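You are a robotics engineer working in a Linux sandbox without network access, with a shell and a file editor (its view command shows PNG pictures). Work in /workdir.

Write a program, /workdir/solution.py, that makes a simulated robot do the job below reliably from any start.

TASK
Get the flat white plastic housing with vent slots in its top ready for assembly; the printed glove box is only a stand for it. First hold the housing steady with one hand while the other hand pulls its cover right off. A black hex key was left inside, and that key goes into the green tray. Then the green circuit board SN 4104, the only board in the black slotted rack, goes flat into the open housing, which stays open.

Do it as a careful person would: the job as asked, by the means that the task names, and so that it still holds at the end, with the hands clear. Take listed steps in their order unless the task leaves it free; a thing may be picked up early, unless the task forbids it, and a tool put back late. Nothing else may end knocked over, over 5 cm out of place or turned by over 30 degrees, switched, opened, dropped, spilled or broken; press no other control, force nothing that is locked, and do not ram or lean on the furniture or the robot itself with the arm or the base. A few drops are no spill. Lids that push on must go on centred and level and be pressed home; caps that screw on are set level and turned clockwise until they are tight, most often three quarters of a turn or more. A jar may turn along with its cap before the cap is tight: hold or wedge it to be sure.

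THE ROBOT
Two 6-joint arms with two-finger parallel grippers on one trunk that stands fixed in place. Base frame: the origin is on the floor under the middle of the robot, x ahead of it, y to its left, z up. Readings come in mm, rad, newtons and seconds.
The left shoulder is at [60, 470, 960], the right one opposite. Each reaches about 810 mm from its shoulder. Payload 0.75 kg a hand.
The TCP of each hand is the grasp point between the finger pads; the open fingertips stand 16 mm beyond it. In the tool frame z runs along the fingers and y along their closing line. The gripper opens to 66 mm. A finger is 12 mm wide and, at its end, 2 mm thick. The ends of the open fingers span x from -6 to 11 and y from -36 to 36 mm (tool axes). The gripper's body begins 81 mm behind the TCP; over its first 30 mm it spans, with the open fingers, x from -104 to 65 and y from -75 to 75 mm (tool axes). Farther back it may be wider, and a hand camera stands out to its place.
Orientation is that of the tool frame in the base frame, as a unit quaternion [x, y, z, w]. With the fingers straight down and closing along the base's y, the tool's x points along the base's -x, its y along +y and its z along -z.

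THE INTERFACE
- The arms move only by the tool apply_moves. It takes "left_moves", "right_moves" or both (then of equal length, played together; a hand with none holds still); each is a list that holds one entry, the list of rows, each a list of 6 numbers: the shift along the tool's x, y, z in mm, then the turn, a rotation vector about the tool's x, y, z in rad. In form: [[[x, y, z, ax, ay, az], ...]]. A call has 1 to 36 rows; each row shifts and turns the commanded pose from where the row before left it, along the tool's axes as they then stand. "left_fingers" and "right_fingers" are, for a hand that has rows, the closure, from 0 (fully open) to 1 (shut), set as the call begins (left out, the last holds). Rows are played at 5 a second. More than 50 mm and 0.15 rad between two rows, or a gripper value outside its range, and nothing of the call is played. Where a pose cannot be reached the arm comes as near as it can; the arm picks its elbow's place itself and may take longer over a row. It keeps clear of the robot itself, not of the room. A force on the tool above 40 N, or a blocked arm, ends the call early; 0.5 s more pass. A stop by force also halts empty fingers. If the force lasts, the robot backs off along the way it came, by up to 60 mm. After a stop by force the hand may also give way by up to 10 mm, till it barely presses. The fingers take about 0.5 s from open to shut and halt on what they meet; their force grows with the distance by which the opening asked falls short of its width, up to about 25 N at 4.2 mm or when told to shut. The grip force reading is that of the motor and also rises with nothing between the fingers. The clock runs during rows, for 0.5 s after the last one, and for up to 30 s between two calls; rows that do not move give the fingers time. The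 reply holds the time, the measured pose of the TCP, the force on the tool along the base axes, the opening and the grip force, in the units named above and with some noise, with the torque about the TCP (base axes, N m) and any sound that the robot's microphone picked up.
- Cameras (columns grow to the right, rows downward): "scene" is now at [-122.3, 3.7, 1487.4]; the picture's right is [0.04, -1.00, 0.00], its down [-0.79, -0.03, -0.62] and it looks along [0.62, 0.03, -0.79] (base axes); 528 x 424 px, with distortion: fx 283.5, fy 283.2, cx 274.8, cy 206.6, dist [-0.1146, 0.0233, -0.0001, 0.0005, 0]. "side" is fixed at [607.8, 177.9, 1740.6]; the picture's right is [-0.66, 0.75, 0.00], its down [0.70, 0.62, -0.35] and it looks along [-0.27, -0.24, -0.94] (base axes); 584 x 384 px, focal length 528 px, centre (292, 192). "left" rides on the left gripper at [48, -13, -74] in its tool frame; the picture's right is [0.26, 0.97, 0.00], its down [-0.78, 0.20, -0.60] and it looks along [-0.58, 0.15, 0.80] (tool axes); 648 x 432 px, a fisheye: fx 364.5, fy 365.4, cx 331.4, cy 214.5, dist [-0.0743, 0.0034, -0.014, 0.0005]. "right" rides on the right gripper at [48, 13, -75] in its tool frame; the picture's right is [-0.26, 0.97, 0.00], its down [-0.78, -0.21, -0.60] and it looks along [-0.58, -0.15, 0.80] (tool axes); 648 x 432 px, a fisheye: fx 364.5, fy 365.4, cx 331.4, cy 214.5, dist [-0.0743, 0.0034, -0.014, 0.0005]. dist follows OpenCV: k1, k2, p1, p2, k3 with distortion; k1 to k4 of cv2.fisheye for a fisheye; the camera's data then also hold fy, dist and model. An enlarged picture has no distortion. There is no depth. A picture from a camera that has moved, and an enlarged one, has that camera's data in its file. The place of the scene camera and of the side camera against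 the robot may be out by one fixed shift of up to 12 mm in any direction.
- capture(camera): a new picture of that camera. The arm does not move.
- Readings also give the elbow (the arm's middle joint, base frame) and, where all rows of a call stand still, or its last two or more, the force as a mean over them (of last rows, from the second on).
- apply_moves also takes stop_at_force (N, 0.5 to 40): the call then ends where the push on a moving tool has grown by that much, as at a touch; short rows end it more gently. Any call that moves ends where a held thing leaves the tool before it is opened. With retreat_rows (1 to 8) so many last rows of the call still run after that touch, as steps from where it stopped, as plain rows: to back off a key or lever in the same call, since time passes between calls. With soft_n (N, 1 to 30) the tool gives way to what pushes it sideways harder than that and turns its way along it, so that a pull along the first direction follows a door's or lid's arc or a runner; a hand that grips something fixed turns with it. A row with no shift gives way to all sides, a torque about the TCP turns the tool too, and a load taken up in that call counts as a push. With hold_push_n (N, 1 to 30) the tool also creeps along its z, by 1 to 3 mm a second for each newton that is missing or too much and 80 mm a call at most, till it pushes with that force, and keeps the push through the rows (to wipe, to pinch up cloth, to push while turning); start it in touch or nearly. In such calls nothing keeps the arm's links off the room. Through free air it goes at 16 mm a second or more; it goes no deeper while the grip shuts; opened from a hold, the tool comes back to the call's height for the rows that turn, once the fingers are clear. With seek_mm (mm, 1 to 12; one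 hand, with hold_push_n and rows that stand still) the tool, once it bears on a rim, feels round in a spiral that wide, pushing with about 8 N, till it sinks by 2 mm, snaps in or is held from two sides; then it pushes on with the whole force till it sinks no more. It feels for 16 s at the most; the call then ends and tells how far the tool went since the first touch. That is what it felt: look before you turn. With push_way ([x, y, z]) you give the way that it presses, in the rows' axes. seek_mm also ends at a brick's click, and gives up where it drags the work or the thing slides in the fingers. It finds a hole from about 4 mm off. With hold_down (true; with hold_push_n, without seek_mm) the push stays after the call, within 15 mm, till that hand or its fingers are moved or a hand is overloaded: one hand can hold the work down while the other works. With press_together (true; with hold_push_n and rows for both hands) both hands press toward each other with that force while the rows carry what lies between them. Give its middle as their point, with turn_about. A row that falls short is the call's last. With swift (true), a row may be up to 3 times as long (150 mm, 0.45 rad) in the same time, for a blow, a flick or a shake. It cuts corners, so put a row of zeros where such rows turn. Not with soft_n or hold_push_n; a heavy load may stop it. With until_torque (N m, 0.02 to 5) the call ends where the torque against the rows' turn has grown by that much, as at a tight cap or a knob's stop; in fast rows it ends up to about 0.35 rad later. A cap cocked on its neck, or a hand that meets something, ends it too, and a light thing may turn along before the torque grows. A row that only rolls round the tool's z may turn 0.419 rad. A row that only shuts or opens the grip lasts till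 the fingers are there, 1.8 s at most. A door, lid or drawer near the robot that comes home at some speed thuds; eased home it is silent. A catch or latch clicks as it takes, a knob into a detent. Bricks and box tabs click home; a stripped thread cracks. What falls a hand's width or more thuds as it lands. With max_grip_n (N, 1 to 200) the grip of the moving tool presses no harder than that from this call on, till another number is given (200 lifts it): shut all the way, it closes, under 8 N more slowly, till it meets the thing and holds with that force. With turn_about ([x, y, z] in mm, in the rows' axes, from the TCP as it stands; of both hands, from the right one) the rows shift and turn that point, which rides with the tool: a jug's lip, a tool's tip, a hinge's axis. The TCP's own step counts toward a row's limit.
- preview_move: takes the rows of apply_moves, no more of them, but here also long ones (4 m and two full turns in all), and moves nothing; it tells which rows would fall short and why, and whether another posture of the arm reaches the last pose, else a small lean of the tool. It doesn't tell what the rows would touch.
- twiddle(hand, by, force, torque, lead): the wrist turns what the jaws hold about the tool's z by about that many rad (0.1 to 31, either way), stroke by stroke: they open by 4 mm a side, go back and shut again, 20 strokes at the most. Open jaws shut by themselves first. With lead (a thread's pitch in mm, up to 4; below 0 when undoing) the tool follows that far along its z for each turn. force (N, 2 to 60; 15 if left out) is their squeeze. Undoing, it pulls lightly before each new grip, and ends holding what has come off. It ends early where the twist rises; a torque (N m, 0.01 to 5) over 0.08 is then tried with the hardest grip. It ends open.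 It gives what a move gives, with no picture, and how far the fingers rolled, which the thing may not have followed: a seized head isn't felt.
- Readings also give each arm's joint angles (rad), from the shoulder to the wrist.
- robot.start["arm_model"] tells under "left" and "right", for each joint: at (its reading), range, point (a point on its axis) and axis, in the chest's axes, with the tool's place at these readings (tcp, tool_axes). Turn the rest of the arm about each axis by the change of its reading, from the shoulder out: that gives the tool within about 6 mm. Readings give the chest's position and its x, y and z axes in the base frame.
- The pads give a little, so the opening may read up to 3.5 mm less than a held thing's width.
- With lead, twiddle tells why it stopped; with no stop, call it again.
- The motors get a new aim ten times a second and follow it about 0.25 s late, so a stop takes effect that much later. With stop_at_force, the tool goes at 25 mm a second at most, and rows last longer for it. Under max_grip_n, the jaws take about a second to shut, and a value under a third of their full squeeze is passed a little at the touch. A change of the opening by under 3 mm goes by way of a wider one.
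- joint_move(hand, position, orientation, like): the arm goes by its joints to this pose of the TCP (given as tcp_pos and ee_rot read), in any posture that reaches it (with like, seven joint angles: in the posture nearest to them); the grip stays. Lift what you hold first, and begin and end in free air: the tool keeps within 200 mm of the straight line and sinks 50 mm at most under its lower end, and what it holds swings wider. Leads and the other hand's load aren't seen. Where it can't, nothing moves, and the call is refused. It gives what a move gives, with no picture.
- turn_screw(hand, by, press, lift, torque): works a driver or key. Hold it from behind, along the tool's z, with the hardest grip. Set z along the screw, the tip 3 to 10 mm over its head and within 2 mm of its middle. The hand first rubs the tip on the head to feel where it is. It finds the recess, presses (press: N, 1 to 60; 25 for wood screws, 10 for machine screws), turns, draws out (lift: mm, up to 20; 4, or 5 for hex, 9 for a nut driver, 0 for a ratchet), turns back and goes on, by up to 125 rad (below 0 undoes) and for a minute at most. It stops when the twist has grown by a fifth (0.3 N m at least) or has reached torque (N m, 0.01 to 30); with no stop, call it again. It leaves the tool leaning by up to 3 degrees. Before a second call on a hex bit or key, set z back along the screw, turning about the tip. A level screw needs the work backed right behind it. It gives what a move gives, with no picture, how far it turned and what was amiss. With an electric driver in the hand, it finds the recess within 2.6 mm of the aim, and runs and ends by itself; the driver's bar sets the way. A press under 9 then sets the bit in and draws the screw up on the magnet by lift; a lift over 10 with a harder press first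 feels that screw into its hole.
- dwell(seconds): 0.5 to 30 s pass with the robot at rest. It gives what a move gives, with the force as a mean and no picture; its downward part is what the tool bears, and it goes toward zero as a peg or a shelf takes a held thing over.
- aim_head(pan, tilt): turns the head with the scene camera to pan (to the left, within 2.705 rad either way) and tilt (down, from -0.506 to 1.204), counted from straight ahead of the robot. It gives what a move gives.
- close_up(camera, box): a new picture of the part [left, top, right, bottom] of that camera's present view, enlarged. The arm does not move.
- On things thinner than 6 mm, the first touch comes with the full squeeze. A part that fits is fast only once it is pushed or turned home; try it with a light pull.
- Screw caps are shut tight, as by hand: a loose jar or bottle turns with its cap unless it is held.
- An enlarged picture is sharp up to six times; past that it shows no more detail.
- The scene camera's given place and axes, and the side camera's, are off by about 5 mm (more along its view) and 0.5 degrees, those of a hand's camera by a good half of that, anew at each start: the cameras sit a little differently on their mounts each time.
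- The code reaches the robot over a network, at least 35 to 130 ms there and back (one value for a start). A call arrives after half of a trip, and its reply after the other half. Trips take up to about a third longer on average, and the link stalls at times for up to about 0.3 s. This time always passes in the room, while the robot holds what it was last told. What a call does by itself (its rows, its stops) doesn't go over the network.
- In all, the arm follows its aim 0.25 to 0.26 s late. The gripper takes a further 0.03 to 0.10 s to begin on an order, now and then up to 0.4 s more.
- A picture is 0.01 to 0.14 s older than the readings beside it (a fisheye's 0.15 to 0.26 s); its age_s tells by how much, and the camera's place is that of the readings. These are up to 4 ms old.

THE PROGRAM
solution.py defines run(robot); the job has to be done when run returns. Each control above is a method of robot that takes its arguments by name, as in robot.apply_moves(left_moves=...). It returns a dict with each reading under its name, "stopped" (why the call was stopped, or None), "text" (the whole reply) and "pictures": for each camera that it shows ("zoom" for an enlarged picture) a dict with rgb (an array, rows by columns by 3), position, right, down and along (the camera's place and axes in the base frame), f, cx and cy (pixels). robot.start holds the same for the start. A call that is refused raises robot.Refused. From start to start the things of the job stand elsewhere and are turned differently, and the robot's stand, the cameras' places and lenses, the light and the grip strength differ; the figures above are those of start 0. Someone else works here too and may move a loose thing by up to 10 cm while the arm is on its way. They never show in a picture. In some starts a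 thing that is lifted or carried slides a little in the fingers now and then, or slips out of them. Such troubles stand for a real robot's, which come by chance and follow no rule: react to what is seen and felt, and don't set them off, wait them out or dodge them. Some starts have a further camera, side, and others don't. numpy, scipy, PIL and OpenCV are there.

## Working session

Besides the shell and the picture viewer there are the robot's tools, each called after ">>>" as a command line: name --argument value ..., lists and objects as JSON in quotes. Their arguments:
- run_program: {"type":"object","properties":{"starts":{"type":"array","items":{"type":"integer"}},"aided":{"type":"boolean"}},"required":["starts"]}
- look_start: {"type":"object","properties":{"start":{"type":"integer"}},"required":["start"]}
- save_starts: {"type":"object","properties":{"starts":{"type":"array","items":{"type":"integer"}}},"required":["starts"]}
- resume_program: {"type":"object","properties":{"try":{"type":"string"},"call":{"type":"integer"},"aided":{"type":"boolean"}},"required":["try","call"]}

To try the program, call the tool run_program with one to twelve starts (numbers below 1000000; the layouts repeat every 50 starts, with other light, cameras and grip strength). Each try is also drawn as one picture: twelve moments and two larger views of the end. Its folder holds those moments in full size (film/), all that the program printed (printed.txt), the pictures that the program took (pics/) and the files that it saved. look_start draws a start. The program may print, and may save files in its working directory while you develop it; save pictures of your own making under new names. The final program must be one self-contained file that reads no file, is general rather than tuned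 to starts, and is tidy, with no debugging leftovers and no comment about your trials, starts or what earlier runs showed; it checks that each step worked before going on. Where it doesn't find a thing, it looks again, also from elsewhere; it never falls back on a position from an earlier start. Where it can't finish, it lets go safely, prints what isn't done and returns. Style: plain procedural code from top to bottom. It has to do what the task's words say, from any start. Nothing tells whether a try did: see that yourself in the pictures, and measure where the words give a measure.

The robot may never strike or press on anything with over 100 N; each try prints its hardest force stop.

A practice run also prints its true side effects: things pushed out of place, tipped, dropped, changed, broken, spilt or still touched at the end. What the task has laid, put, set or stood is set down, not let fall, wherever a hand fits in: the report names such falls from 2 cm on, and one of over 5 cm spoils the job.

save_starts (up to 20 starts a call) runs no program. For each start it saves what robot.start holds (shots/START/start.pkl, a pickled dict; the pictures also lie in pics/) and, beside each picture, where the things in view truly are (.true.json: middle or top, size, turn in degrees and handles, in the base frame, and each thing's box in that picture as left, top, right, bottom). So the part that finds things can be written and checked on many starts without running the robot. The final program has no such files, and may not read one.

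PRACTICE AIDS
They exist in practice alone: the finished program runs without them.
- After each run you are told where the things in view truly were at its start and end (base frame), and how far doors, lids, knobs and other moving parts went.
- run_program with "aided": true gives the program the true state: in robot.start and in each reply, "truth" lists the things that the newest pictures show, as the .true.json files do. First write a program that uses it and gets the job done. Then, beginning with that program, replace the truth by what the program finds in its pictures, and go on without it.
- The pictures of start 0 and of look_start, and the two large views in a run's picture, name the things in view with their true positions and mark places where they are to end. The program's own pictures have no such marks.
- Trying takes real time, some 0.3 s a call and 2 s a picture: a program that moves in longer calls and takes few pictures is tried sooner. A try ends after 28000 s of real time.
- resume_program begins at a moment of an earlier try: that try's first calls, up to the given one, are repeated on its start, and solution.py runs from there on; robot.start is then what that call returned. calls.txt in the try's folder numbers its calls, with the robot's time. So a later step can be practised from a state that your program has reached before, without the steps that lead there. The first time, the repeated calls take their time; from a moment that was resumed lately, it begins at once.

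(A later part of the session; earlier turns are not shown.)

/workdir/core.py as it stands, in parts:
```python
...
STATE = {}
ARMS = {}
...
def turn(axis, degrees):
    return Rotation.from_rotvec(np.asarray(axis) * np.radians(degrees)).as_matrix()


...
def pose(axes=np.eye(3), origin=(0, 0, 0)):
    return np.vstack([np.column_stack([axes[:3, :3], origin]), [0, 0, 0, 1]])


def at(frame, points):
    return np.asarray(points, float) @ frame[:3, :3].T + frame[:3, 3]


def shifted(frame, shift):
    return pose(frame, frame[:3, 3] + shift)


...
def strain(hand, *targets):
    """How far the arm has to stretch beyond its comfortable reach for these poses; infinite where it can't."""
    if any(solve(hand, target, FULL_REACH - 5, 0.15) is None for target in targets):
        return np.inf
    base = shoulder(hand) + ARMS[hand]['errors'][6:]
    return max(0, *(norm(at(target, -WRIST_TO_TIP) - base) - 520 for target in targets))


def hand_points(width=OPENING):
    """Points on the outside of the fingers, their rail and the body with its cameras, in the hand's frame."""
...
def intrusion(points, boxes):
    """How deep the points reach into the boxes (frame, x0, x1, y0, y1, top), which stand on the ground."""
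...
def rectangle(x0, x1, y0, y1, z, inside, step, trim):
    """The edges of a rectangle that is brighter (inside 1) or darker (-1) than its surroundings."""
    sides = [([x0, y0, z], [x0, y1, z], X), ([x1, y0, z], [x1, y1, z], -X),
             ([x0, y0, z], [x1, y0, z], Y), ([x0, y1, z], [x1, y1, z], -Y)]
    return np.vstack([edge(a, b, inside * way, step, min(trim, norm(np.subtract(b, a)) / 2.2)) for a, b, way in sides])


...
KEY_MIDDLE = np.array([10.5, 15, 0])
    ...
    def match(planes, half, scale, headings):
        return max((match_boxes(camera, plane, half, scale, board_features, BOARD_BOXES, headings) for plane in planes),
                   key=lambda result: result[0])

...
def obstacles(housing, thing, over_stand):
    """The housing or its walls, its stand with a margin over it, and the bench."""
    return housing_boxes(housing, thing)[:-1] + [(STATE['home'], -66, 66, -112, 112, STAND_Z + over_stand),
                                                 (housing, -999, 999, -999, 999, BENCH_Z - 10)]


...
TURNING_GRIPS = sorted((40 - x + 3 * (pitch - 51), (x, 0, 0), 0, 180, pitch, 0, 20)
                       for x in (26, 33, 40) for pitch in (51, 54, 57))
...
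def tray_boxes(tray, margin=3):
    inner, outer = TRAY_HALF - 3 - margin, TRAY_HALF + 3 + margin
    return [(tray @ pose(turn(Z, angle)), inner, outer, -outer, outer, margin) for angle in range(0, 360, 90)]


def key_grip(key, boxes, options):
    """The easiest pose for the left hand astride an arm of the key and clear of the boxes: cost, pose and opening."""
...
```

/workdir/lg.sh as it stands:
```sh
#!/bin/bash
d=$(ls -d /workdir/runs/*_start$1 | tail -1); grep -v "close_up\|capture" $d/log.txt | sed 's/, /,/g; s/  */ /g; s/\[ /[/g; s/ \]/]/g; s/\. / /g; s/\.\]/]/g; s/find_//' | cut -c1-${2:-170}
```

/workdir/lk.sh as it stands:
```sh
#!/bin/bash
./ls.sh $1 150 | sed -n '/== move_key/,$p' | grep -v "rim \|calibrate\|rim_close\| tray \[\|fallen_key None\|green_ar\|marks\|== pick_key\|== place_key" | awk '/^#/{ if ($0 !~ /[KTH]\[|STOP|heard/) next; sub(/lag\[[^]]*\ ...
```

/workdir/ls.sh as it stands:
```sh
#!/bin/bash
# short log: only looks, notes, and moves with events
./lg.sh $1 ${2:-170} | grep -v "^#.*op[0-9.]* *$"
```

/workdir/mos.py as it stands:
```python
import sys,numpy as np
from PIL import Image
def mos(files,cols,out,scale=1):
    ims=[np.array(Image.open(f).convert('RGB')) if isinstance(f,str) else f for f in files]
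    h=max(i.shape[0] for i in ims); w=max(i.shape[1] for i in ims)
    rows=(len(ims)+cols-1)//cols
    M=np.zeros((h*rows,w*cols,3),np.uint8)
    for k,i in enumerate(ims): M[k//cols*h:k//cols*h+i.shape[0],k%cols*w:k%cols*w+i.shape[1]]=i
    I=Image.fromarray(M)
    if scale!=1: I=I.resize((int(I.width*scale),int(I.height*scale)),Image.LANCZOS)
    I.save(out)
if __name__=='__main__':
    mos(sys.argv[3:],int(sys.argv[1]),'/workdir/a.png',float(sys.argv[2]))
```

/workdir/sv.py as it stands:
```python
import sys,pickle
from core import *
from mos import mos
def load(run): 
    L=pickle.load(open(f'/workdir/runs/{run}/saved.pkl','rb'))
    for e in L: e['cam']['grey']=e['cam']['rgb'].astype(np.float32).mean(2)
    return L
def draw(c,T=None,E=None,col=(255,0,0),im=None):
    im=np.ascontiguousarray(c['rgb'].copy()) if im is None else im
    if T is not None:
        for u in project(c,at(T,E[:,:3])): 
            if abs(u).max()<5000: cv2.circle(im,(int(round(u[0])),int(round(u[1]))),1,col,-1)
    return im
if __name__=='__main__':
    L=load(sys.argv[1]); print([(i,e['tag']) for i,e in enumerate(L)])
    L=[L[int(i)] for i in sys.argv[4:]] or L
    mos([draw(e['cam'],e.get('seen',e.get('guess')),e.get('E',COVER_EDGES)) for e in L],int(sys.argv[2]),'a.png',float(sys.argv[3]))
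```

>>> run_program --starts '[27,28,34,38,40,41]' --aided true

```text
start 27: the program ran to its end; ended at 874 s after 462 calls; force stops 0; side effects: hex key tipped; picture: runs/039_start27/film.png
truly, at the start (base frame, mm): board housing middle [359.0, 50.0, 880.0], turned -90.0 degrees; green pass tray top [364.0, 295.0, 804.0], turned 13.0 degrees; circuit board middle [377.0, -220.0, 868.0], turned -90.0 degrees; near housing well top [359.0, 50.0, 870.0], turned -90.0 degrees; housing cover middle [359.0, 50.0, 897.0], turned -90.0 degrees; box of nitrile gloves middle [359.0, 50.0, 833.0], turned -90.0 degrees; board rack middle [359.0, -220.0, 830.0], turned -90.0 degrees; pass tray middle [364.0, 295.0, 812.0], turned 13.0 degrees; radio module middle [551.0, 175.0, 819.0], turned -2.0 degrees; parts tray middle [551.0, 80.0, 811.0], turned -90.0 degrees; belt direction switch middle [628.0, 350.0, 886.0], turned to -25.0 degrees (shut -25.0, open 25.0)
truly, at the end (base frame, mm): board housing middle [360.0, 45.0, 880.0], turned -89.0 degrees; hex key middle [368.0, 295.0, 806.0], turned -94.0 degrees; green pass tray top [358.0, 295.0, 804.0], turned 15.0 degrees; circuit board middle [377.0, -220.0, 868.0], turned -90.0 degrees; near housing well top [360.0, 45.0, 870.0], turned -89.0 degrees; housing cover middle [447.0, 508.0, 803.0], turned -61.0 degrees; pass tray middle [358.0, 295.0, 812.0], turned 15.0 degrees
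truly, parts that move: belt direction switch turns from -25 (shut) to 25 (open) degrees: -25 at the start, -25 to -25 on the way, -25 at the end; belt stop button slides from 0 (shut) to 4 (open) mm: -0 at the start, -0 to -0 on the way, -0 at the end; shuttle switch turns from -25 (shut) to 25 (open) degrees: -25 at the start, -25 to -25 on the way, -25 at the end; belt start button slides from 0 (shut) to 4 (open) mm: -0 at the start, -0 to -0 on the way, -0 at the end; reset button slides from 0 (shut) to 4 (open) mm: -0 at the start, -0 to -0 on the way, -0 at the end; firmware button slides from 0 (shut) to 4 (open) mm: -0 at the start, -0 to -0 on the way, -0 at the end; main switch turns from 0 (shut) to 90 (open) degrees: 90 at the start, 90 to 90 on the way, 90 at the end; belt speed dial turns from 0 (shut) to 180 (open) degrees: 90 at the start, 90 to 90 on the way, 90 at the end
Trouble? DROP 120
Done drop 5 [362.0, 289.0, 806.0] 0 -0.999999999999956
Trouble: the left hand has lost what it held.
Trouble: the left hand has lost what it held.
Not done flip 7 [368.0, 295.0, 806.0] 180 0.999999999999956

start 28: the program ran to its end; ended at 765 s after 435 calls; force stops 0; side effects: hex key tipped; picture: runs/039_start28/film.png
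truly, at the start (base frame, mm): board housing middle [440.0, 98.0, 880.0], turned -90.0 degrees; green pass tray top [425.0, 409.0, 804.0], turned -27.0 degrees; circuit board middle [458.0, -172.0, 868.0], turned -90.0 degrees; near housing well top [440.0, 98.0, 870.0], turned -90.0 degrees; housing cover middle [440.0, 98.0, 897.0], turned -90.0 degrees; board rack middle [440.0, -172.0, 830.0], turned -90.0 degrees; box of nitrile gloves middle [440.0, 98.0, 833.0], turned -90.0 degrees; pass tray middle [425.0, 409.0, 812.0], turned -27.0 degrees; belt direction switch middle [628.0, 350.0, 886.0], turned to -25.0 degrees (shut -25.0, open 25.0); parts tray middle [632.0, 128.0, 811.0], turned -90.0 degrees; belt stop button middle [640.0, 410.0, 868.0], slid to -0.0 (shut 0.0, open 4.0); radio module middle [632.0, 223.0, 819.0], turned -2.0 degrees
truly, at the end (base frame, mm): board housing middle [428.0, 62.0, 880.0], turned -89.0 degrees; hex key middle [469.0, 421.0, 806.0], turned 130.0 degrees; green pass tray top [447.0, 408.0, 804.0], turned -27.0 degrees; circuit board middle [458.0, -172.0, 868.0], turned -90.0 degrees; near housing well top [428.0, 62.0, 870.0], turned -89.0 degrees; housing cover middle [450.0, 635.0, 803.0], turned -75.0 degrees; pass tray middle [447.0, 408.0, 812.0], turned -27.0 degrees
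truly, parts that move: belt direction switch turns from -25 (shut) to 25 (open) degrees: -25 at the start, -25 to -25 on the way, -25 at the end; belt stop button slides from 0 (shut) to 4 (open) mm: -0 at the start, -0 to -0 on the way, -0 at the end; shuttle switch turns from -25 (shut) to 25 (open) degrees: -25 at the start, -25 to -25 on the way, -25 at the end; belt start button slides from 0 (shut) to 4 (open) mm: -0 at the start, -0 to -0 on the way, -0 at the end; reset button slides from 0 (shut) to 4 (open) mm: -0 at the start, -0 to -0 on the way, -0 at the end; belt speed dial turns from 0 (shut) to 180 (open) degrees: 90 at the start, 90 to 90 on the way, 90 at the end; firmware button slides from 0 (shut) to 4 (open) mm: -0 at the start, -0 to -0 on the way, -0 at the end; main switch turns from 0 (shut) to 90 (open) degrees: 90 at the start, 90 to 90 on the way, 90 at the end
Trouble? DROP 90
Done drop 2 [444.0, 420.0, 806.0] 0 -0.9999999999999499
Done flip 2 [428.0, 400.0, 806.0] 180 0.9999999999999499
Trouble? DROP 90
Done drop 2 [442.0, 407.0, 806.0] 180 0.9999999999999499
Trouble? DROP 120 K[418, 182, 855]/104/66
Done drop 2 [469.0, 421.0, 806.0] 180 0.9999999999999499

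start 34: the program ran to its end; ended at 898 s after 515 calls; force stops 5, the hardest at 40 N; side effects: none; picture: runs/039_start34/film.png
truly, at the start (base frame, mm): board housing middle [440.0, 54.0, 880.0], turned -90.0 degrees; green pass tray top [450.0, 287.0, 804.0], turned -74.0 degrees; circuit board middle [459.0, -216.0, 868.0], turned -90.0 degrees; near housing well top [440.0, 54.0, 870.0], turned -90.0 degrees; housing cover middle [440.0, 54.0, 897.0], turned -90.0 degrees; box of nitrile gloves middle [440.0, 54.0, 833.0], turned -90.0 degrees; board rack middle [440.0, -216.0, 830.0], turned -90.0 degrees; pass tray middle [450.0, 287.0, 812.0], turned -74.0 degrees; parts tray middle [632.0, 84.0, 811.0], turned -90.0 degrees; radio module middle [632.0, 179.0, 819.0], turned -2.0 degrees; firmware button middle [635.0, -295.0, 833.0], slid to -0.0 (shut 0.0, open 4.0); belt direction switch middle [628.0, 400.0, 886.0], turned to -25.0 degrees (shut -25.0, open 25.0)
truly, at the end (base frame, mm): board housing middle [437.0, 47.0, 880.0], turned -86.0 degrees; hex key middle [481.0, 188.0, 802.0], turned -168.0 degrees; green pass tray top [448.0, 283.0, 804.0], turned -76.0 degrees; circuit board middle [459.0, -216.0, 868.0], turned -90.0 degrees; near housing well top [437.0, 47.0, 870.0], turned -86.0 degrees; housing cover middle [430.0, 519.0, 803.0], turned -75.0 degrees
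truly, parts that move: firmware button slides from 0 (shut) to 4 (open) mm: -0 at the start, -0 to -0 on the way, -0 at the end; belt direction switch turns from -25 (shut) to 25 (open) degrees: -25 at the start, -25 to -25 on the way, -25 at the end; shuttle switch turns from -25 (shut) to 25 (open) degrees: -25 at the start, -25 to -25 on the way, -25 at the end; belt stop button slides from 0 (shut) to 4 (open) mm: -0 at the start, -0 to -0 on the way, -0 at the end; reset button slides from 0 (shut) to 4 (open) mm: -0 at the start, -0 to -0 on the way, -0 at the end; belt start button slides from 0 (shut) to 4 (open) mm: -0 at the start, -0 to -0 on the way, -0 at the end; belt speed dial turns from 0 (shut) to 180 (open) degrees: 90 at the start, 90 to 90 on the way, 90 at the end; main switch turns from 0 (shut) to 90 (open) degrees: 90 at the start, 90 to 90 on the way, 90 at the end
Trouble: the left hand has lost what it held.
Done drop 3 [461.0, 278.0, 806.0] 0 -0.9999999999998841
Done flip 2 [451.0, 274.0, 806.0] 180 0.9999999999998841
Trouble? DROP 90
Trouble: the left hand is held up on its way.
Trouble: the left hand is held up on its way.
Trouble: the left hand is held up on its way.
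Trouble: the left hand is held up on its way.
Trouble: the left hand is held up on its way.
Trouble: the left hand is held up on its way.
Not done drop 7 [481.0, 188.0, 802.0] 0 0.9999999999998841

start 38: the program ran to its end; ended at 879 s after 519 calls; force stops 0; side effects: none; picture: runs/039_start38/film.png
truly, at the start (base frame, mm): board housing middle [390.0, 94.0, 880.0], turned -90.0 degrees; green pass tray top [435.0, 392.0, 804.0], turned -175.0 degrees; circuit board middle [408.0, -176.0, 868.0], turned -90.0 degrees; near housing well top [390.0, 94.0, 870.0], turned -90.0 degrees; housing cover middle [390.0, 94.0, 897.0], turned -90.0 degrees; box of nitrile gloves middle [390.0, 94.0, 833.0], turned -90.0 degrees; board rack middle [390.0, -176.0, 830.0], turned -90.0 degrees; parts tray middle [582.0, 124.0, 811.0], turned -90.0 degrees; belt direction switch middle [578.0, 350.0, 886.0], turned to -25.0 degrees (shut -25.0, open 25.0); pass tray middle [435.0, 392.0, 812.0], turned -175.0 degrees; radio module middle [582.0, 219.0, 819.0], turned -2.0 degrees; belt stop button middle [590.0, 410.0, 868.0], slid to -0.0 (shut 0.0, open 4.0); shuttle switch middle [653.0, 350.0, 886.0], turned to -25.0 degrees (shut -25.0, open 25.0); belt start button middle [590.0, 465.0, 868.0], slid to -0.0 (shut 0.0, open 4.0); reset button middle [662.0, 410.0, 868.0], slid to -0.0 (shut 0.0, open 4.0)
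truly, at the end (base frame, mm): board housing middle [379.0, 87.0, 880.0], turned -88.0 degrees; hex key middle [461.0, 389.0, 806.0], turned -113.0 degrees; green pass tray top [450.0, 381.0, 804.0], turned 180.0 degrees; circuit board middle [408.0, -176.0, 868.0], turned -90.0 degrees; near housing well top [379.0, 87.0, 870.0], turned -88.0 degrees; housing cover middle [400.0, 650.0, 803.0], turned -74.0 degrees; pass tray middle [450.0, 381.0, 812.0], turned 180.0 degrees; main switch middle [595.0, 535.0, 874.0], turned to 90.0 degrees (shut 0.0, open 90.0); belt start button middle [590.0, 465.0, 868.0], slid to -0.0 (shut 0.0, open 4.0)
truly, parts that move: belt direction switch turns from -25 (shut) to 25 (open) degrees: -25 at the start, -25 to -25 on the way, -25 at the end; belt stop button slides from 0 (shut) to 4 (open) mm: -0 at the start, -0 to -0 on the way, -0 at the end; shuttle switch turns from -25 (shut) to 25 (open) degrees: -25 at the start, -25 to -25 on the way, -25 at the end; belt start button slides from 0 (shut) to 4 (open) mm: -0 at the start, -0 to -0 on the way, -0 at the end; reset button slides from 0 (shut) to 4 (open) mm: -0 at the start, -0 to -0 on the way, -0 at the end; belt speed dial turns from 0 (shut) to 180 (open) degrees: 90 at the start, 90 to 90 on the way, 90 at the end; firmware button slides from 0 (shut) to 4 (open) mm: -0 at the start, -0 to -0 on the way, -0 at the end; main switch turns from 0 (shut) to 90 (open) degrees: 90 at the start, 90 to 90 on the way, 90 at the end
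Trouble? DROP 62
Done drop 2 [445.0, 397.0, 806.0] 0 -0.9999999999999041
Not done flip 7 [461.0, 389.0, 806.0] 0 0.9999999999999041

start 40: the program ran to its end; ended at 819 s after 485 calls; force stops 0; side effects: hex key tipped; picture: runs/039_start40/film.png
truly, at the start (base frame, mm): board housing middle [440.0, -49.0, 880.0], turned -90.0 degrees; green pass tray top [390.0, 168.0, 804.0], turned -114.0 degrees; circuit board middle [459.0, -319.0, 868.0], turned -90.0 degrees; near housing well top [440.0, -49.0, 870.0], turned -90.0 degrees; housing cover middle [440.0, -49.0, 897.0], turned -90.0 degrees; board rack middle [440.0, -319.0, 830.0], turned -90.0 degrees; box of nitrile gloves middle [440.0, -49.0, 833.0], turned -90.0 degrees; pass tray middle [390.0, 168.0, 812.0], turned -114.0 degrees; firmware button middle [635.0, -345.0, 833.0], slid to -0.0 (shut 0.0, open 4.0); radio module middle [632.0, 76.0, 819.0], turned -2.0 degrees; parts tray middle [632.0, -19.0, 811.0], turned -90.0 degrees
truly, at the end (base frame, mm): board housing middle [433.0, -46.0, 880.0], turned -89.0 degrees; hex key middle [412.0, 172.0, 806.0], turned -42.0 degrees; green pass tray top [412.0, 170.0, 804.0], turned -113.0 degrees; circuit board middle [459.0, -319.0, 868.0], turned -90.0 degrees; near housing well top [433.0, -46.0, 870.0], turned -89.0 degrees; housing cover middle [417.0, 421.0, 803.0], turned -75.0 degrees; board rack middle [440.0, -319.0, 830.0], turned -90.0 degrees
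truly, parts that move: firmware button slides from 0 (shut) to 4 (open) mm: -0 at the start, -0 to -0 on the way, -0 at the end; shuttle switch turns from -25 (shut) to 25 (open) degrees: -25 at the start, -25 to -25 on the way, -25 at the end; belt stop button slides from 0 (shut) to 4 (open) mm: -0 at the start, -0 to -0 on the way, -0 at the end; reset button slides from 0 (shut) to 4 (open) mm: -0 at the start, -0 to -0 on the way, -0 at the end; belt start button slides from 0 (shut) to 4 (open) mm: -0 at the start, -0 to -0 on the way, -0 at the end; belt direction switch turns from -25 (shut) to 25 (open) degrees: -25 at the start, -25 to -25 on the way, -25 at the end; belt speed dial turns from 0 (shut) to 180 (open) degrees: 90 at the start, 90 to 90 on the way, 90 at the end; main switch turns from 0 (shut) to 90 (open) degrees: 90 at the start, 90 to 90 on the way, 90 at the end
Trouble: the left hand has lost what it held.
Trouble? DROP 62
Done drop 3 [401.0, 177.0, 806.0] 0 -0.9999999999999706
Done flip 2 [393.0, 164.0, 806.0] 180 0.9999999999999706
Trouble? DROP 146
Done drop 2 [392.0, 172.0, 806.0] 180 0.9999999999999706
Trouble: the left hand has lost what it held.
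Trouble: the left hand has lost what it held.
Done drop 3 [412.0, 172.0, 806.0] 180 0.9999999999999706

start 41: the program ran to its end; ended at 836 s after 506 calls; force stops 0; side effects: hex key tipped; hex key was dropped, not set down; picture: runs/039_start41/film.png
truly, at the start (base frame, mm): board housing middle [490.0, 46.0, 880.0], turned -90.0 degrees; green pass tray top [516.0, 358.0, 804.0], turned -72.0 degrees; circuit board middle [508.0, -224.0, 868.0], turned -90.0 degrees; near housing well top [490.0, 46.0, 870.0], turned -90.0 degrees; housing cover middle [490.0, 46.0, 897.0], turned -90.0 degrees; pass tray middle [516.0, 358.0, 812.0], turned -72.0 degrees; box of nitrile gloves middle [490.0, 46.0, 833.0], turned -90.0 degrees; belt direction switch middle [678.0, 400.0, 886.0], turned to -25.0 degrees (shut -25.0, open 25.0); board rack middle [490.0, -224.0, 830.0], turned -90.0 degrees; radio module middle [682.0, 171.0, 819.0], turned -2.0 degrees; belt stop button middle [690.0, 460.0, 868.0], slid to -0.0 (shut 0.0, open 4.0); parts tray middle [682.0, 76.0, 811.0], turned -90.0 degrees; shuttle switch middle [753.0, 400.0, 886.0], turned to -25.0 degrees (shut -25.0, open 25.0); belt start button middle [690.0, 515.0, 868.0], slid to -0.0 (shut 0.0, open 4.0); reset button middle [762.0, 460.0, 868.0], slid to -0.0 (shut 0.0, open 4.0)
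truly, at the end (base frame, mm): board housing middle [477.0, 14.0, 880.0], turned -90.0 degrees; hex key middle [416.0, 344.0, 805.0], turned 34.0 degrees; green pass tray top [526.0, 354.0, 804.0], turned -72.0 degrees; circuit board middle [508.0, -224.0, 868.0], turned -90.0 degrees; near housing well top [477.0, 14.0, 870.0], turned -90.0 degrees; housing cover middle [497.0, 572.0, 803.0], turned -75.0 degrees
truly, parts that move: belt direction switch turns from -25 (shut) to 25 (open) degrees: -25 at the start, -25 to -25 on the way, -25 at the end; belt stop button slides from 0 (shut) to 4 (open) mm: -0 at the start, -0 to -0 on the way, -0 at the end; shuttle switch turns from -25 (shut) to 25 (open) degrees: -25 at the start, -25 to -25 on the way, -25 at the end; belt start button slides from 0 (shut) to 4 (open) mm: -0 at the start, -0 to -0 on the way, -0 at the end; reset button slides from 0 (shut) to 4 (open) mm: -0 at the start, -0 to -0 on the way, -0 at the end; firmware button slides from 0 (shut) to 4 (open) mm: -0 at the start, -0 to -0 on the way, -0 at the end; belt speed dial turns from 0 (shut) to 180 (open) degrees: 90 at the start, 90 to 90 on the way, 90 at the end; main switch turns from 0 (shut) to 90 (open) degrees: 90 at the start, 90 to 90 on the way, 90 at the end
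Trouble: the left hand has lost what it held.
Trouble? DROP 120
Done drop 3 [518.0, 358.0, 806.0] 0 -0.9999999999999806
Trouble: the left hand has lost what it held.
Trouble: the left hand has lost what it held.
Trouble: the key is not in sight.
Trouble: the key is not in sight.
Trouble: the key is not in sight.
Trouble: the key is not in sight.
Trouble: the key is not in sight.
Not done flip 7 [416.0, 344.0, 805.0] 56 0.9999999999999806
```

```bash
cd /workdir && ./lk.sh 38 | awk '/Done drop/{f=1} f' | cut -c1-130 | head -70
```

```text
Done drop 2 [445.0,397.0,806.0] 0 -0.9999999999999041
== move_key
 35 fit_key [425.4 393.3 812.1] h36.5 t180.0 ((0.81,77,163),0.68) 
 36 fallen_key [423.9 392.3 812.1] h36.8 t180.0 ('','') 
 = grip [0 0 2.5] [0 0 -1] 20
 37 fit_key [426.6 387.2 812.1] h36.4 t180.0 ((0.81,54,145),'') 
#208 361s l n0 [429 387 814] F10 op5.3 T[440,386,812]/-175/0 K[447,397,806]/-144/0 
#209 364s l n6 [428 388 845] F10 op5.3 K[447,397,837]/-144/0 
#210 366s l n9 [432 381 847] F13 op5.3 K[450,400,839]/-114/1 
#212 368s l n3 [433 380 830] F7 op5.3 K[451,400,822]/-114/0 
#213 370s lP n4 [432 380 818] F6 op5.3 K[450,400,810]/-114/0 
#214 371s lP n1 [432 380 815] F5 op5.3 K[450,400,807]/-114/0 
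 40 fit_key [432.5 385.1 818.5] h67.0 t180.0 ((0.94,70,157),'') 
 41 key [432.5 385.1 818.5] h67.0 t180.0 ('','') 
== move_key
 48 fit_key [428.2 384.7 812.3] h66.7 t180.0 ((0.9,81,158),0.79) 
 49 fallen_key [429 386.3 812.3] h66.9 t180.0 ('','') 
 = grip [0 0 2.5] [0 0 -1] 20
 50 fit_key [434 382.7 812.3] h66.5 t180.0 ((0.86,52,151),'') 
#257 444s lP n4 [436 382 814] F12 op20.7 T[442,386,812]/-175/0 
#259 448s l n0 [436 381 814] F9 op5.6 K[453,399,807]/-114/1 
#260 450s l n6 [435 381 846] F11 op5.6 K[452,398,838]/-114/1 
#261 452s l n1 [438 375 847] F13 op5.6 K[454,392,840]/-114/1 
#263 453s l n3 [438 375 831] F7 op5.6 K[455,392,823]/-114/1 
#264 455s lP n4 [438 374 817] F5 op5.6 K[455,392,810]/-113/1 
#265 456s lP n1 [437 375 815] F5 op5.6 K[453,392,807]/-113/0 
 53 fit_key [436.7 377.2 818.5] h67.2 t180.0 ((0.95,66,146),'') 
 54 key [436.7 377.2 818.5] h67.2 t180.0 ('','') 
== move_key
 61 fit_key [431.2 376.2 812.3] h67.0 t180.0 ((0.9,93,176),0.82) 
 62 fallen_key [431.9 376.8 812.3] h67.0 t180.0 ('','') 
 = grip [0 0 2.5] [0 0 -1] 20
 63 fit_key [435.7 370.6 812.3] h66.6 t180.0 ((0.77,53,148),'') 
#308 529s l n1 [437 370 814] F10 op20.6 T[444,385,812]/-175/0 
#309 532s l n0 [437 370 815] F6 op5.4 T[439,387,812]/-175/0 K[455,391,807]/-114/1 
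#310 534s l n6 [437 370 845] F10 op5.4 K[455,390,836]/-114/0 
#311 535s l n1 [439 374 847] F8 op5.4 K[458,395,839]/-113/0 
#313 537s l n3 [440 374 830] F7 op5.4 K[458,395,823]/-113/1 
#314 538s lP n4 [440 374 818] F6 op5.4 K[458,395,810]/-113/1 
#315 540s lP n1 [440 374 815] F6 op5.4 K[458,395,807]/-113/0 
 66 fit_key [440.1 379.4 818.5] h67.3 t180.0 ((0.95,74,166),'') 
 67 key [440.1 379.4 818.5] h67.3 t180.0 ('','') 
== move_key
 74 fit_key [435.7 379.1 813.6] h67.3 t180.0 ((0.9,87,168),0.77) 
 75 fallen_key [436.2 379.3 813.6] h67.0 t180.0 ('','') 
 = grip [0 -0 2.5] [0 0 -1] 20
 76 fit_key [440.2 375.5 813.6] h66.8 t180.0 ((0.78,50,146),'') 
#360 617s l n0 [441 376 814] F7 op5.2 T[443,385,812]/-175/0 
#361 619s l n6 [440 375 846] F10 op5.2 K[458,393,837]/-114/0 
#362 620s l n1 [436 376 848] F17 op5.2 K[453,394,839]/-113/0 
#364 622s l n3 [437 375 831] F6 op5.2 K[454,393,822]/-113/0 
#365 624s lP n4 [436 375 817] F7 op5.2 K[453,394,809]/-113/0 
#366 625s lP n1 [436 375 815] F5 op5.2 K[453,394,807]/-113/0 
 79 fit_key [436.3 378.8 818.5] h67.7 t180.0 ((0.96,76,173),'') 
 80 key [436.3 378.8 818.5] h67.7 t180.0 ('','') 
== move_key
 87 fit_key [432.2 378.7 815.1] h67.3 t180.0 ((0.95,86,164),0.73) 
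 88 fallen_key [432.6 378.9 815.1] h67.1 t180.0 ('','') 
 = grip [0 0 2.5] [0 0 -1] 20
 89 fit_key [436.3 376.4 815.1] h67.2 t180.0 ((0.81,49,144),'') 
#412 703s l n0 [437 376 814] F10 op5.2 T[447,382,812]/-178/0 
#413 705s l n6 [437 376 843] F10 op5.2 K[453,392,835]/-113/0 
#414 706s l n1 [440 374 847] F15 op5.2 K[456,390,839]/-114/0 
#416 708s l n3 [441 373 830] F6 op5.2 K[457,389,822]/-113/0 
#417 710s lP n4 [441 373 818] F6 op5.2 K[458,389,810]/-113/0 
#418 710s lP n1 [441 373 815] F6 op5.2 K[458,389,807]/-113/0 
#422 716s l n0 [442 371 815] F10 op18.3 T[445,383,812]/-178/0 
 92 fit_key [439.6 374.4 818.5] h67.4 t180.0 ((0.95,69,154),'') 
 93 key [439.6 374.4 818.5] h67.4 t180.0 ('','') 
== move_key
```

```bash
cd /workdir && ./lg.sh 34 150 | awk '/DROP/{f=1} f' | head -50
```

```text
Trouble? DROP 90 
#328 563s l n45 [232 558 1116] lag[-1.7 2 3.6] d414 F12 op20.2 
== move_key
 55 rim [429.8 37.4 911.8] h0.8 t0.0 (5.9,'') 
 56 tray [445.4 276.2 824.3] h14.2 t0.0 ((173,156,25745),'') 
#336 578s l n41 [440 58 992] lag[1.6 2.2 -0.3] d554 F18 op65.5 
 57 rim_close_by [430.2 37.1 911.9] h0.9 t0.2 (16.9,'') 
 = calibrate left [0.4 -0.2 0.1] [-0.1 0.2 0.1] -> [0.1 -0.5 -0.5 2.2 0 -0.5] [0.1 -0.2 6.2]
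#338 580s l n4 [475 108 1061] lag[2.5 1.9 -3.4] d558 F11 op65.5 
#340 582s l n5 [415 77 1083] lag[2.2 1 -4.1] d541 F25 op65.5 
 58 fallen_key None ('','') 
#342 584s l n4 [481 156 1042] lag[2.4 3.9 1] d555 F22 op65.5 
#344 586s l n5 [422 121 1055] lag[0.3 2.1 -0.7] d535 F24 op65.5 
 59 fit_key [476.5 174.4 803.7] h9.9 t17.5 ((0.93,60,132),1.19) 
 60 fallen_key [476.1 174.8 803.7] h10.5 t17.5 ('','') 
 = grip [12.1 -0.1 -0.5] [-0.1 -0.2 -1] 14
== pick_key
#346 598s l n23 [487 173 952] lag[0.7 4 1.1] d559 F26 op65.5 
#347 600s l n5 [494 170 870] lag[-6.8 6.8 -24.3] d532 F30 op65.2 H[436,45,881]/-89/2 G[441,53,834]/-90/2 
 61 fit_key [477.9 171.8 803.7] h8.8 t17.5 ((0.62,79,168),'') 
#349 602s l n2 [495 163 871] lag[-0 0 0] d535 F7 op52.7 H[434,45,880]/-89/0 G[441,52,833]/-90/0 STOP stopped in row 3 (left hand): the force on the to
#350 604s l n2 [496 157 872] lag[-7.4 16.3 -37.2] d534 F25 op39.0 
#351 605s l n8 [497 157 873] lag[-0 -0 0] d533 F5 op38.1 STOP stopped in row 4 (left hand): the force on the tool passed its limit at 40 N (the rea 
#352 607s l n8 [499 150 874] lag[0 -0 -0] d533 F4 op25.4 STOP stopped in row 9 (left hand): the force on the tool passed its limit at 40 N (the rea 
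#353 610s l n9 [499 151 874] lag[-10.2 23.4 -58.7] d532 F38 op19.2 H[436,48,879]/-88/0 G[442,54,832]/-90/0 
#354 611s l n9 [499 151 875] lag[0 0 0] d532 F4 op21.7 STOP stopped in row 3 (left hand): the force on the tool passed its limit at 40 N (the rea 
#355 614s l n9 [499 151 874] lag[-10.6 23.3 -59.4] d532 F35 op16.7 
#356 615s l n9 [499 152 875] lag[0 -0 0] d532 F5 op19.8 STOP stopped in row 3 (left hand): the force on the tool passed its limit at 40 N (the rea 
#357 617s l n9 [499 151 874] lag[-10.8 22.9 -59.5] d531 F36 op16.2 
Trouble: the left hand is held up on its way.
#358 619s l n4 [499 164 916] lag[0.3 -13.6 40.1] d555 F18 op14.1 H[439,56,880]/-86/0 G[444,63,833]/-87/0 
#359 624s l n18 [244 557 1121] lag[-15.4 2.5 -2.1] d426 F14 op14.1 
== move_key
 62 rim [435.8 48.5 911.8] h4.0 t0.0 (6.1,'') 
 63 tray [445.2 276.2 824.3] h14.1 t0.0 ((173,155,25719),'') 
#367 638s l n39 [446 81 933] lag[3.2 -11 57.9] d548 F24 op65.8 
 64 rim_close_by [435.5 47.7 911.4] h3.9 t0.2 (12.7,'') 
 = calibrate left [-0.3 -0.7 -0.4] [0.1 -0.2 -0.1] -> [0.1 -0.5 -0.5 2.3 0 -0.5] [0.4 0.3 6.6]
#369 640s l n1 [440 92 917] lag[6.1 -10.3 33.1] d549 F26 op65.8 
#370 642s l n5 [489 126 1006] lag[-4.5 -5.1 50.9] d559 F11 op65.8 
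#372 644s l n5 [433 103 978] lag[-1.6 -8.7 45.5] d536 F26 op65.8 
 65 fallen_key None ('','') 
#374 646s l n4 [489 172 1005] lag[-1.6 -5.1 37.2] d555 F15 op65.8 
#376 648s l n5 [434 148 974] lag[-2.2 -9.2 42.6] d531 F24 op65.8 
 66 fallen_key None ('','') 
#378 651s l n6 [493 250 979] lag[-2.9 -6.9 37.7] d522 F23 op65.8 
#380 653s l n5 [437 227 954] lag[-0.8 -10.4 36.8] d491 F19 op65.8 
 67 fit_key [479.1 174.1 814.5] h8.7 t0.0 ((0.95,89,175),1.02) 
 68 fallen_key [480.1 173.8 814.5] h10.3 t0.0 ('','') 
 = grip [40 -0 -2.5] [-0 -0 -1] 20
```

```bash
cd /workdir && ./lk.sh 27 | awk '/Done drop/{f=1} f' | cut -c1-125 | grep -v "fit_key" | head -75
```

```text
Done drop 5 [362.0,289.0,806.0] 0 -0.999999999999956
== move_key
 59 fallen_key [346.6 285.6 815.8] h89.8 t180.0 ('','') 
 = grip [33 0 -0.6] [-0 -0.6 -0.8] 20
#304 538s l n0 [348 317 818] F4 op5.0 T[366,295,812]/14/0 
#305 540s l n6 [344 317 848] F12 op5.0 K[357,287,837]/-90/0 
== turn_key_over
Trouble: the left hand has lost what it held.
#307 543s l n1 [339 318 944] F11 op0.0 K[366,295,806]/-98/0 
== move_key
 66 fallen_key [376.8 217 851.8] h18.5 t74.9 ('','') 
 = grip [0.3 0.8 -0.2] [0.3 0.1 -0.9] 20
== move_key
 74 fallen_key [348.6 293.7 812.9] h82.4 t180.0 ('','') 
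 = grip [26 0 -0.4] [-0.1 -0.6 -0.8] 20
#360 647s l n0 [355 315 818] F7 op5.1 T[358,295,812]/15/0 K[366,293,807]/-99/2 
#361 649s l n6 [354 314 848] F11 op5.1 K[366,293,837]/-99/1 
== turn_key_over
#362 651s l n7 [355 315 947] F11 op5.1 K[367,293,936]/-99/1 
#364 663s l n52 [382 280 1000] F13 op5.1 K[367,268,977]/-89/110 
#365 666s l n7 [382 278 905] F7 op5.1 K[366,266,882]/-89/110 
#366 667s l n5 [380 278 879] F7 op5.1 K[364,266,856]/-91/110 
#367 669s lP n5 [382 293 867] F9 op5.1 K[365,279,846]/-96/117 
#368 672s lP n12 [381 306 855] F12 op5.1 K[365,285,837]/-92/140 
Trouble: the left hand has lost what it held.
#370 676s l n4 [382 308 951] F10 op0.0 K[368,295,806]/-94/180 
== move_key
 81 fallen_key [381.5 226.2 827.3] h-160.0 t78.1 ('','') 
 = grip [39.7 -0.8 -0.2] [-0.3 -0.1 -0.9] 20
== move_key
 88 fallen_key [376.2 214.7 867.8] h20.2 t76.4 ('','') 
 = grip [0.3 0.8 -0.2] [0.3 0.1 -0.9] 20
== move_key
 95 fallen_key [373.3 214.2 867.1] h19.5 t74.7 ('','') 
 = grip [0.2 0.8 -0.2] [0.3 0.1 -0.9] 20
== move_key
 102 fallen_key [371.5 222.1 834.2] h10.8 t101.5 ('','') 
 = grip [25.1 -2.3 0.5] [0 0 -1] 20
Not done flip 7 [368.0,295.0,806.0] 180 0.999999999999956
real time 803.7672708034515
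```

```bash
cd /workdir && ./lk.sh 41 | awk '/Done drop/{f=1} f' | cut -c1-125 | grep -v "fit_key" | head -48
```

```text
Done drop 3 [518.0,358.0,806.0] 0 -0.9999999999999806
== move_key
 43 fallen_key [510.8 352.6 804.5] h75.8 t180.0 ('','') 
 = grip [26 0 -0.6] [-0.2 -0.6 -0.8] 20
#234 388s l n1 [519 376 806] F12 op21.0 K[519,357,806]/-104/0 
#235 392s l n0 [519 375 806] F8 op4.9 T[524,355,812]/-72/0 K[522,356,806]/-102/0 
Trouble: the left hand has lost what it held.
== move_key
 52 fallen_key [515.5 351.1 805.5] h75.9 t180.0 ('','') 
 = grip [26 -0 -0.4] [-0.1 -0.6 -0.8] 20
#273 453s l n0 [519 378 806] F4 op5.1 T[526,354,812]/-72/0 
#274 455s l n6 [516 378 835] F9 op5.1 K[518,357,836]/-103/1 
== turn_key_over
Trouble: the left hand has lost what it held.
#276 464s l n25 [227 559 1122] F12 op0.0 K[416,344,805]/34/56 
== move_key
Trouble: the key is not in sight.
== move_key
Trouble: the key is not in sight.
== move_key
Trouble: the key is not in sight.
== move_key
Trouble: the key is not in sight.
== move_key
Trouble: the key is not in sight.
Not done flip 7 [416.0,344.0,805.0] 56 0.9999999999999806
real time 835.8186194896698
```

```bash
cd /workdir && ./lg.sh 27 | grep -B1 -A6 "^ 66 fallen\|^ 88 fallen" | cut -c1-130; python3 an38.py 3 0.6 039_start27:65,67,87 039_start34:59; cat an38.py
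```

```text
 65 fit_key [376 217.8 851.8] h17.9 t74.9 ((0.73,84,129),1.29) 
 66 fallen_key [376.8 217 851.8] h18.5 t74.9 ('','') 
 = grip [0.3 0.8 -0.2] [0.3 0.1 -0.9] 20
== pick_key
#327 590s l n59 [377 216 948] lag[-0.5 0.6 -1] d417 F8 op65.9 
#328 591s l n3 [377 215 898] lag[0.1 1.8 -1.7] d398 F9 op65.9 
 67 fit_key None ((0.23,98,131),'') 
#330 593s l n2 [376 215 946] lag[0.8 0.1 0.5] d416 F10 op65.9 
--
 87 fit_key [376.8 215.7 867.8] h20.4 t76.4 ((0.71,84,132),1.24) 
 88 fallen_key [376.2 214.7 867.8] h20.2 t76.4 ('','') 
 = grip [0.3 0.8 -0.2] [0.3 0.1 -0.9] 20
== pick_key
#412 762s l n59 [379 215 947] lag[-2.5 -0.7 -0.4] d420 F8 op65.9 
#413 764s l n2 [379 215 913] lag[-3.1 -0.6 -1.2] d407 F7 op65.9 
 89 fit_key None ((0.3,99,127),'') 
#415 765s l n2 [379 214 945] lag[0.3 1.6 1.6] d421 F10 op65.9 
from sv import *
ims=[]; KE=KEY_LINE
for a in sys.argv[3:]:
    run,idx=a.split(':'); L=load(run)
    for i in idx.split(','):
        e=L[int(i)]; T=e.get('seen'); 
        if T is None and e['tag']=='fit_key': T=e['args'][0]
        ims.append(draw(e['cam'],T,KE))
        if e['tag']=='find_fallen_key' and e['args'][0] is not None: ims.append(e['args'][0]['rgb'])
mos(ims,int(sys.argv[1]),'a.png',float(sys.argv[2]))
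```

View /workdir/a.png

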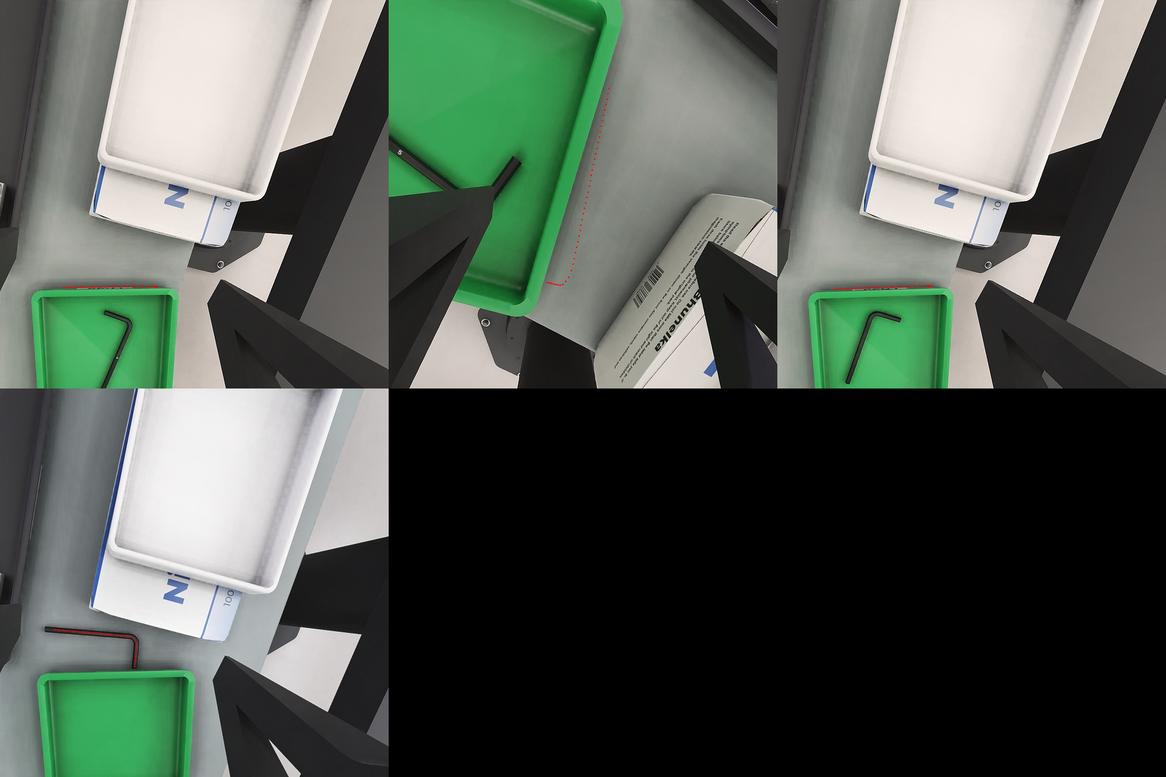

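```bash
cd /workdir && cat > an43.py <<'E'
from sv import *
np.set_printoptions(precision=1,suppress=True,linewidth=200)
L=load('039_start38')
for i in (49,62,75):
    e=L[i]; key=e['seen']
    ARMS['left']=dict(errors=e['errors']['left']); STATE.update(top=e['top'],key_face=1)
    tray=[x for x in L[:i] if x['tag']=='find_tray'][-1]['seen']; tray=shifted(tray,Z*12.5)
    housing=[x for x in L[:i] if x['tag']=='find_rim'][-1]['seen']; STATE['home']=housing
    boxes=obstacles(housing,key,-3)+tray_boxes(tray)
    c,g,w=key_grip(key,boxes,TURNING_GRIPS); print(tray[:3,3],key[:3,3],c,intrusion(at(g,hand_points(w)),boxes),strain('left',g,shifted(g,Z*70)),at(inv(key),g[:3,3]),g[:3,2])
    for a in range(-40,61,10):
        k=pose(turn(Z,a),at(key,KEY_MIDDLE))@shifted(key,-at(key,KEY_MIDDLE)); k=shifted(k,(tray[:3,3]-at(k,KEY_MIDDLE))*[1,1,0])
        print(round(np.degrees(np.arctan2(k[1,0],k[0,0]))),round(key_grip(k,boxes,TURNING_GRIPS)[0]),end='; ')
    print()
E
python3 an43.py
```

```text
[455.4 377.7 837. ] [429.  386.3 812.3] 75.39578182072432 5.026385454714955 0 [40.   0.  -0.6] [-0.2 -0.6 -0.8]
27 23; 37 32; 47 45; 57 55; 67 36; 77 32; 87 25; 97 14; 107 14; 117 21; 127 32; 
[457.5 377.1 837. ] [431.9 376.8 812.3] 57.66882965562928 3.8445886437086187 0 [40.  -0.  -0.6] [-0.2 -0.6 -0.8]
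27 22; 37 32; 47 46; 57 55; 67 35; 77 32; 87 25; 97 14; 107 14; 117 20; 127 32; 
[453.5 378.5 837. ] [436.2 379.3 813.6] 64.01065966792743 4.267377311195162 0 [40.  -0.  -0.6] [-0.2 -0.6 -0.8]
27 18; 37 23; 47 45; 57 55; 67 35; 77 23; 87 16; 97 14; 107 14; 117 16; 127 23; 
```

```bash
cd /workdir && cat > an44.py <<'E'
from sv import *
import glob
np.set_printoptions(precision=0,suppress=True,linewidth=200)
for d in sorted(glob.glob('runs/039*'))+sorted(glob.glob('runs/036*'))[:6]:
    L=load(d[5:]); off=None; o=[]
    for i,e in enumerate(L):
        if e['tag']=='find_rim': off=(e['seen'][:3,3]-e['truth']['board housing']['centre'])[:2]
        if e['tag']=='find_tray' and off is not None and e['seen'] is not None:
            o.append(('S' if e['cam']['pose'][2,3]>1400 else 'h')+str((e['seen'][:3,3]-e['truth']['pass tray']['centre'])[:2]-off).replace('.',''))
    print(d[5:],off,*o[:8])
L=load('039_start38'); e=[x for x in L[:49] if x['tag']=='find_tray'][-1]
E=rectangle(-72,72,-72,72,12.5,1,3,1)
mos([draw(x['cam'],x['seen'],E) for x in [x for x in L[:49] if x['tag']=='find_tray'][-2:]],2,'a.png',0.9)
E
python3 an44.py
```

```text
039_start27 [-0.  7.] S[2 2] S[1 2] h[ 0 -0] S[1 2] S[1 2] S[1 2] S[1 2] S[1 2]
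039_start28 [-3.  8.] S[5 1] S[4 2] h[-2  3] S[4 1] S[4 1] S[4 1] S[4 1] h[ 1 -2]
039_start34 [-3. -8.] S[8 1] S[8 0] S[ 8 -0] S[ 8 -0] S[8 0] S[8 0] S[ 8 -0] S[ 7 -0]
039_start38 [ -0. -15.] S[12  5] S[13  5] h[2 0] S[13  6] h[1 4] S[14  6] h[2 4] S[15  7]
039_start40 [ 4. -4.] S[5 4] S[4 5] S[4 6] h[-2 -0] S[5 5] S[5 5] S[5 6] S[4 5]
039_start41 [7. 0.] S[3 2] S[3 3] S[3 3] h[3 1] S[2 3] S[3 3] S[3 3] S[3 3]
036_start105 [-2.  1.] S[6 1] h[  5 -11] h[4 1]
036_start108 [-11.  -0.] S[ 6 -2] h[-1  1]
036_start109 [-0.  3.] S[4 5] h[3 1]
036_start110 [-3. -5.] S[ 6 -1] h[2 2]
036_start111 [-15.  -2.] S[ 9 -1] h[7 1] h[8 3]
036_start113 [ 3. -8.] S[11  5] S[12  5] S[12  5] S[12  5] S[12  5] S[12  5]
```

View /workdir/a.png

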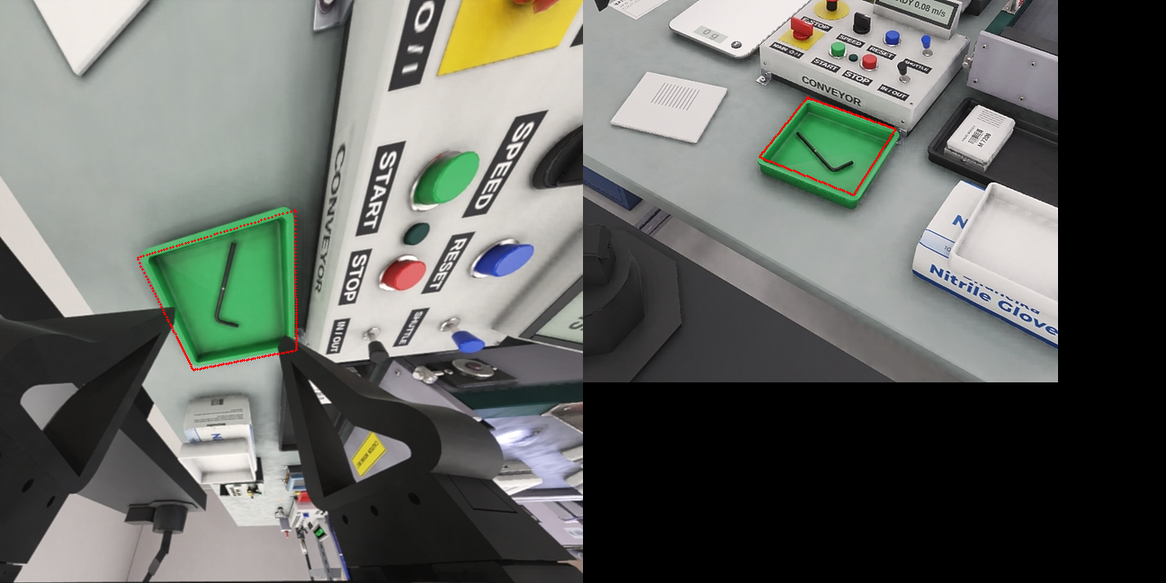

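```bash
cd /workdir && cat > an45.py <<'E'
import re,glob,numpy as np
A=[];P=[]
for f in sorted(glob.glob('runs/03[2-9]*/log.txt')):
    if '039_start34' in f: continue
    st={}
    for l in open(f):
        m=re.match(r'#\d+ \d+s ([lr])(P?) n(\d+) \[([^]]*)\] lag\[([^]]*)\]',l)
        if not m: continue
        t=np.array(m[4].split(),float); g=np.array(m[5].split(),float)
        if 'STOP' in l: st[m[1]]=1; continue
        if m[2] or m[3]=='0': continue
        if st.pop(m[1],0): P.append(round(np.linalg.norm(g),1)); continue
        A.append((np.linalg.norm(g),t[2],f,l[:100].strip()))
print(sorted(P))
a=np.array([x[:2] for x in A]); print(len(a),np.percentile(a[a[:,1]>960,0],[50,90,99,99.9,100]),np.percentile(a[a[:,1]<=960,0],[50,90,99,99.9,100]))
for x in sorted(A)[-14:]: print(x[2][5:-8],x[3])
E
python3 an45.py
```

```text
[np.float64(1.2), np.float64(4.1), np.float64(5.7), np.float64(15.1), np.float64(16.8), np.float64(20.9), np.float64(20.9), np.float64(21.0)]
7755 [ 2.21585198  4.06128054  6.52734896  9.96210201 20.06589146] [ 1.73493516  3.50042848  6.74632426 17.2487466  18.91665932]
034_start22 #227 455s r n1 [436 -67 879] lag[ -4.3  -1.2 -13.6] d448 F23 op33.9 H[423, 89, 880]/-89/0 B[473, -36
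034_start22 #249 516s r n1 [441 -51 878] lag[ -5.3  -2.1 -13.3] d458 F24 op34.0 B[479, -26, 855]/87/53 R[446, -1
038_start36 #127 209s l n2 [418 -19 969] lag[ -0.1  -0.4 -14.6] d527 F10 op0.2 K[448, -5, 872]/-81/0
033_start94 #167 288s r n1 [ 330 -183  870] lag[ -0.2  -3.8 -15.9] d493 F30 op47.3 B[351, -222, 814]/0/0 R[372,
034_start20 #307 669s r n3 [457 -57 891] lag[ -4.6   0.9 -15.8] d533 F23 op36.4 B[443, -40, 861]/90/67 R[445, -1
034_start20 #308 670s r n3 [457 -55 891] lag[ -5   -0.6 -15.7] d534 F27 op36.2 B[443, -40, 861]/90/69
034_start20 #309 672s r n3 [457 -55 891] lag[ -5   -0.7 -15.7] d534 F19 op36.3 R[446, -136, 830]/-93/0
034_start20 #252 495s r n3 [443 -82 874] lag[ -6.3  -0.4 -15.7] d415 F24 op48.2 H[422, 67, 880]/-90/0 B[441, -51
034_start20 #253 496s r n3 [445 -81 874] lag[ -7.8  -1  -15.7] d416 F24 op48.2
034_start20 #254 497s r n3 [445 -81 874] lag[ -7.9  -1.1 -15.7] d416 F22 op48.2
034_start9 #229 424s r n3 [ 398 -125  876] lag[ -9.3  -1.6 -16.1] d378 F27 op48.1 B[410, -91, 854]/91/52 R[396,
034_start9 #231 427s r n3 [ 398 -124  877] lag[ -9.5  -1.8 -16.2] d377 F23 op47.9
034_start9 #230 426s r n3 [ 398 -124  877] lag[ -9.6  -1.8 -16.2] d378 F22 op47.9
034_start48 #279 554s r n1 [388  54 978] lag[  0.6  -3.2 -19.8] d548 F8 op0.0 B[503, 59, 830]/77/0
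```

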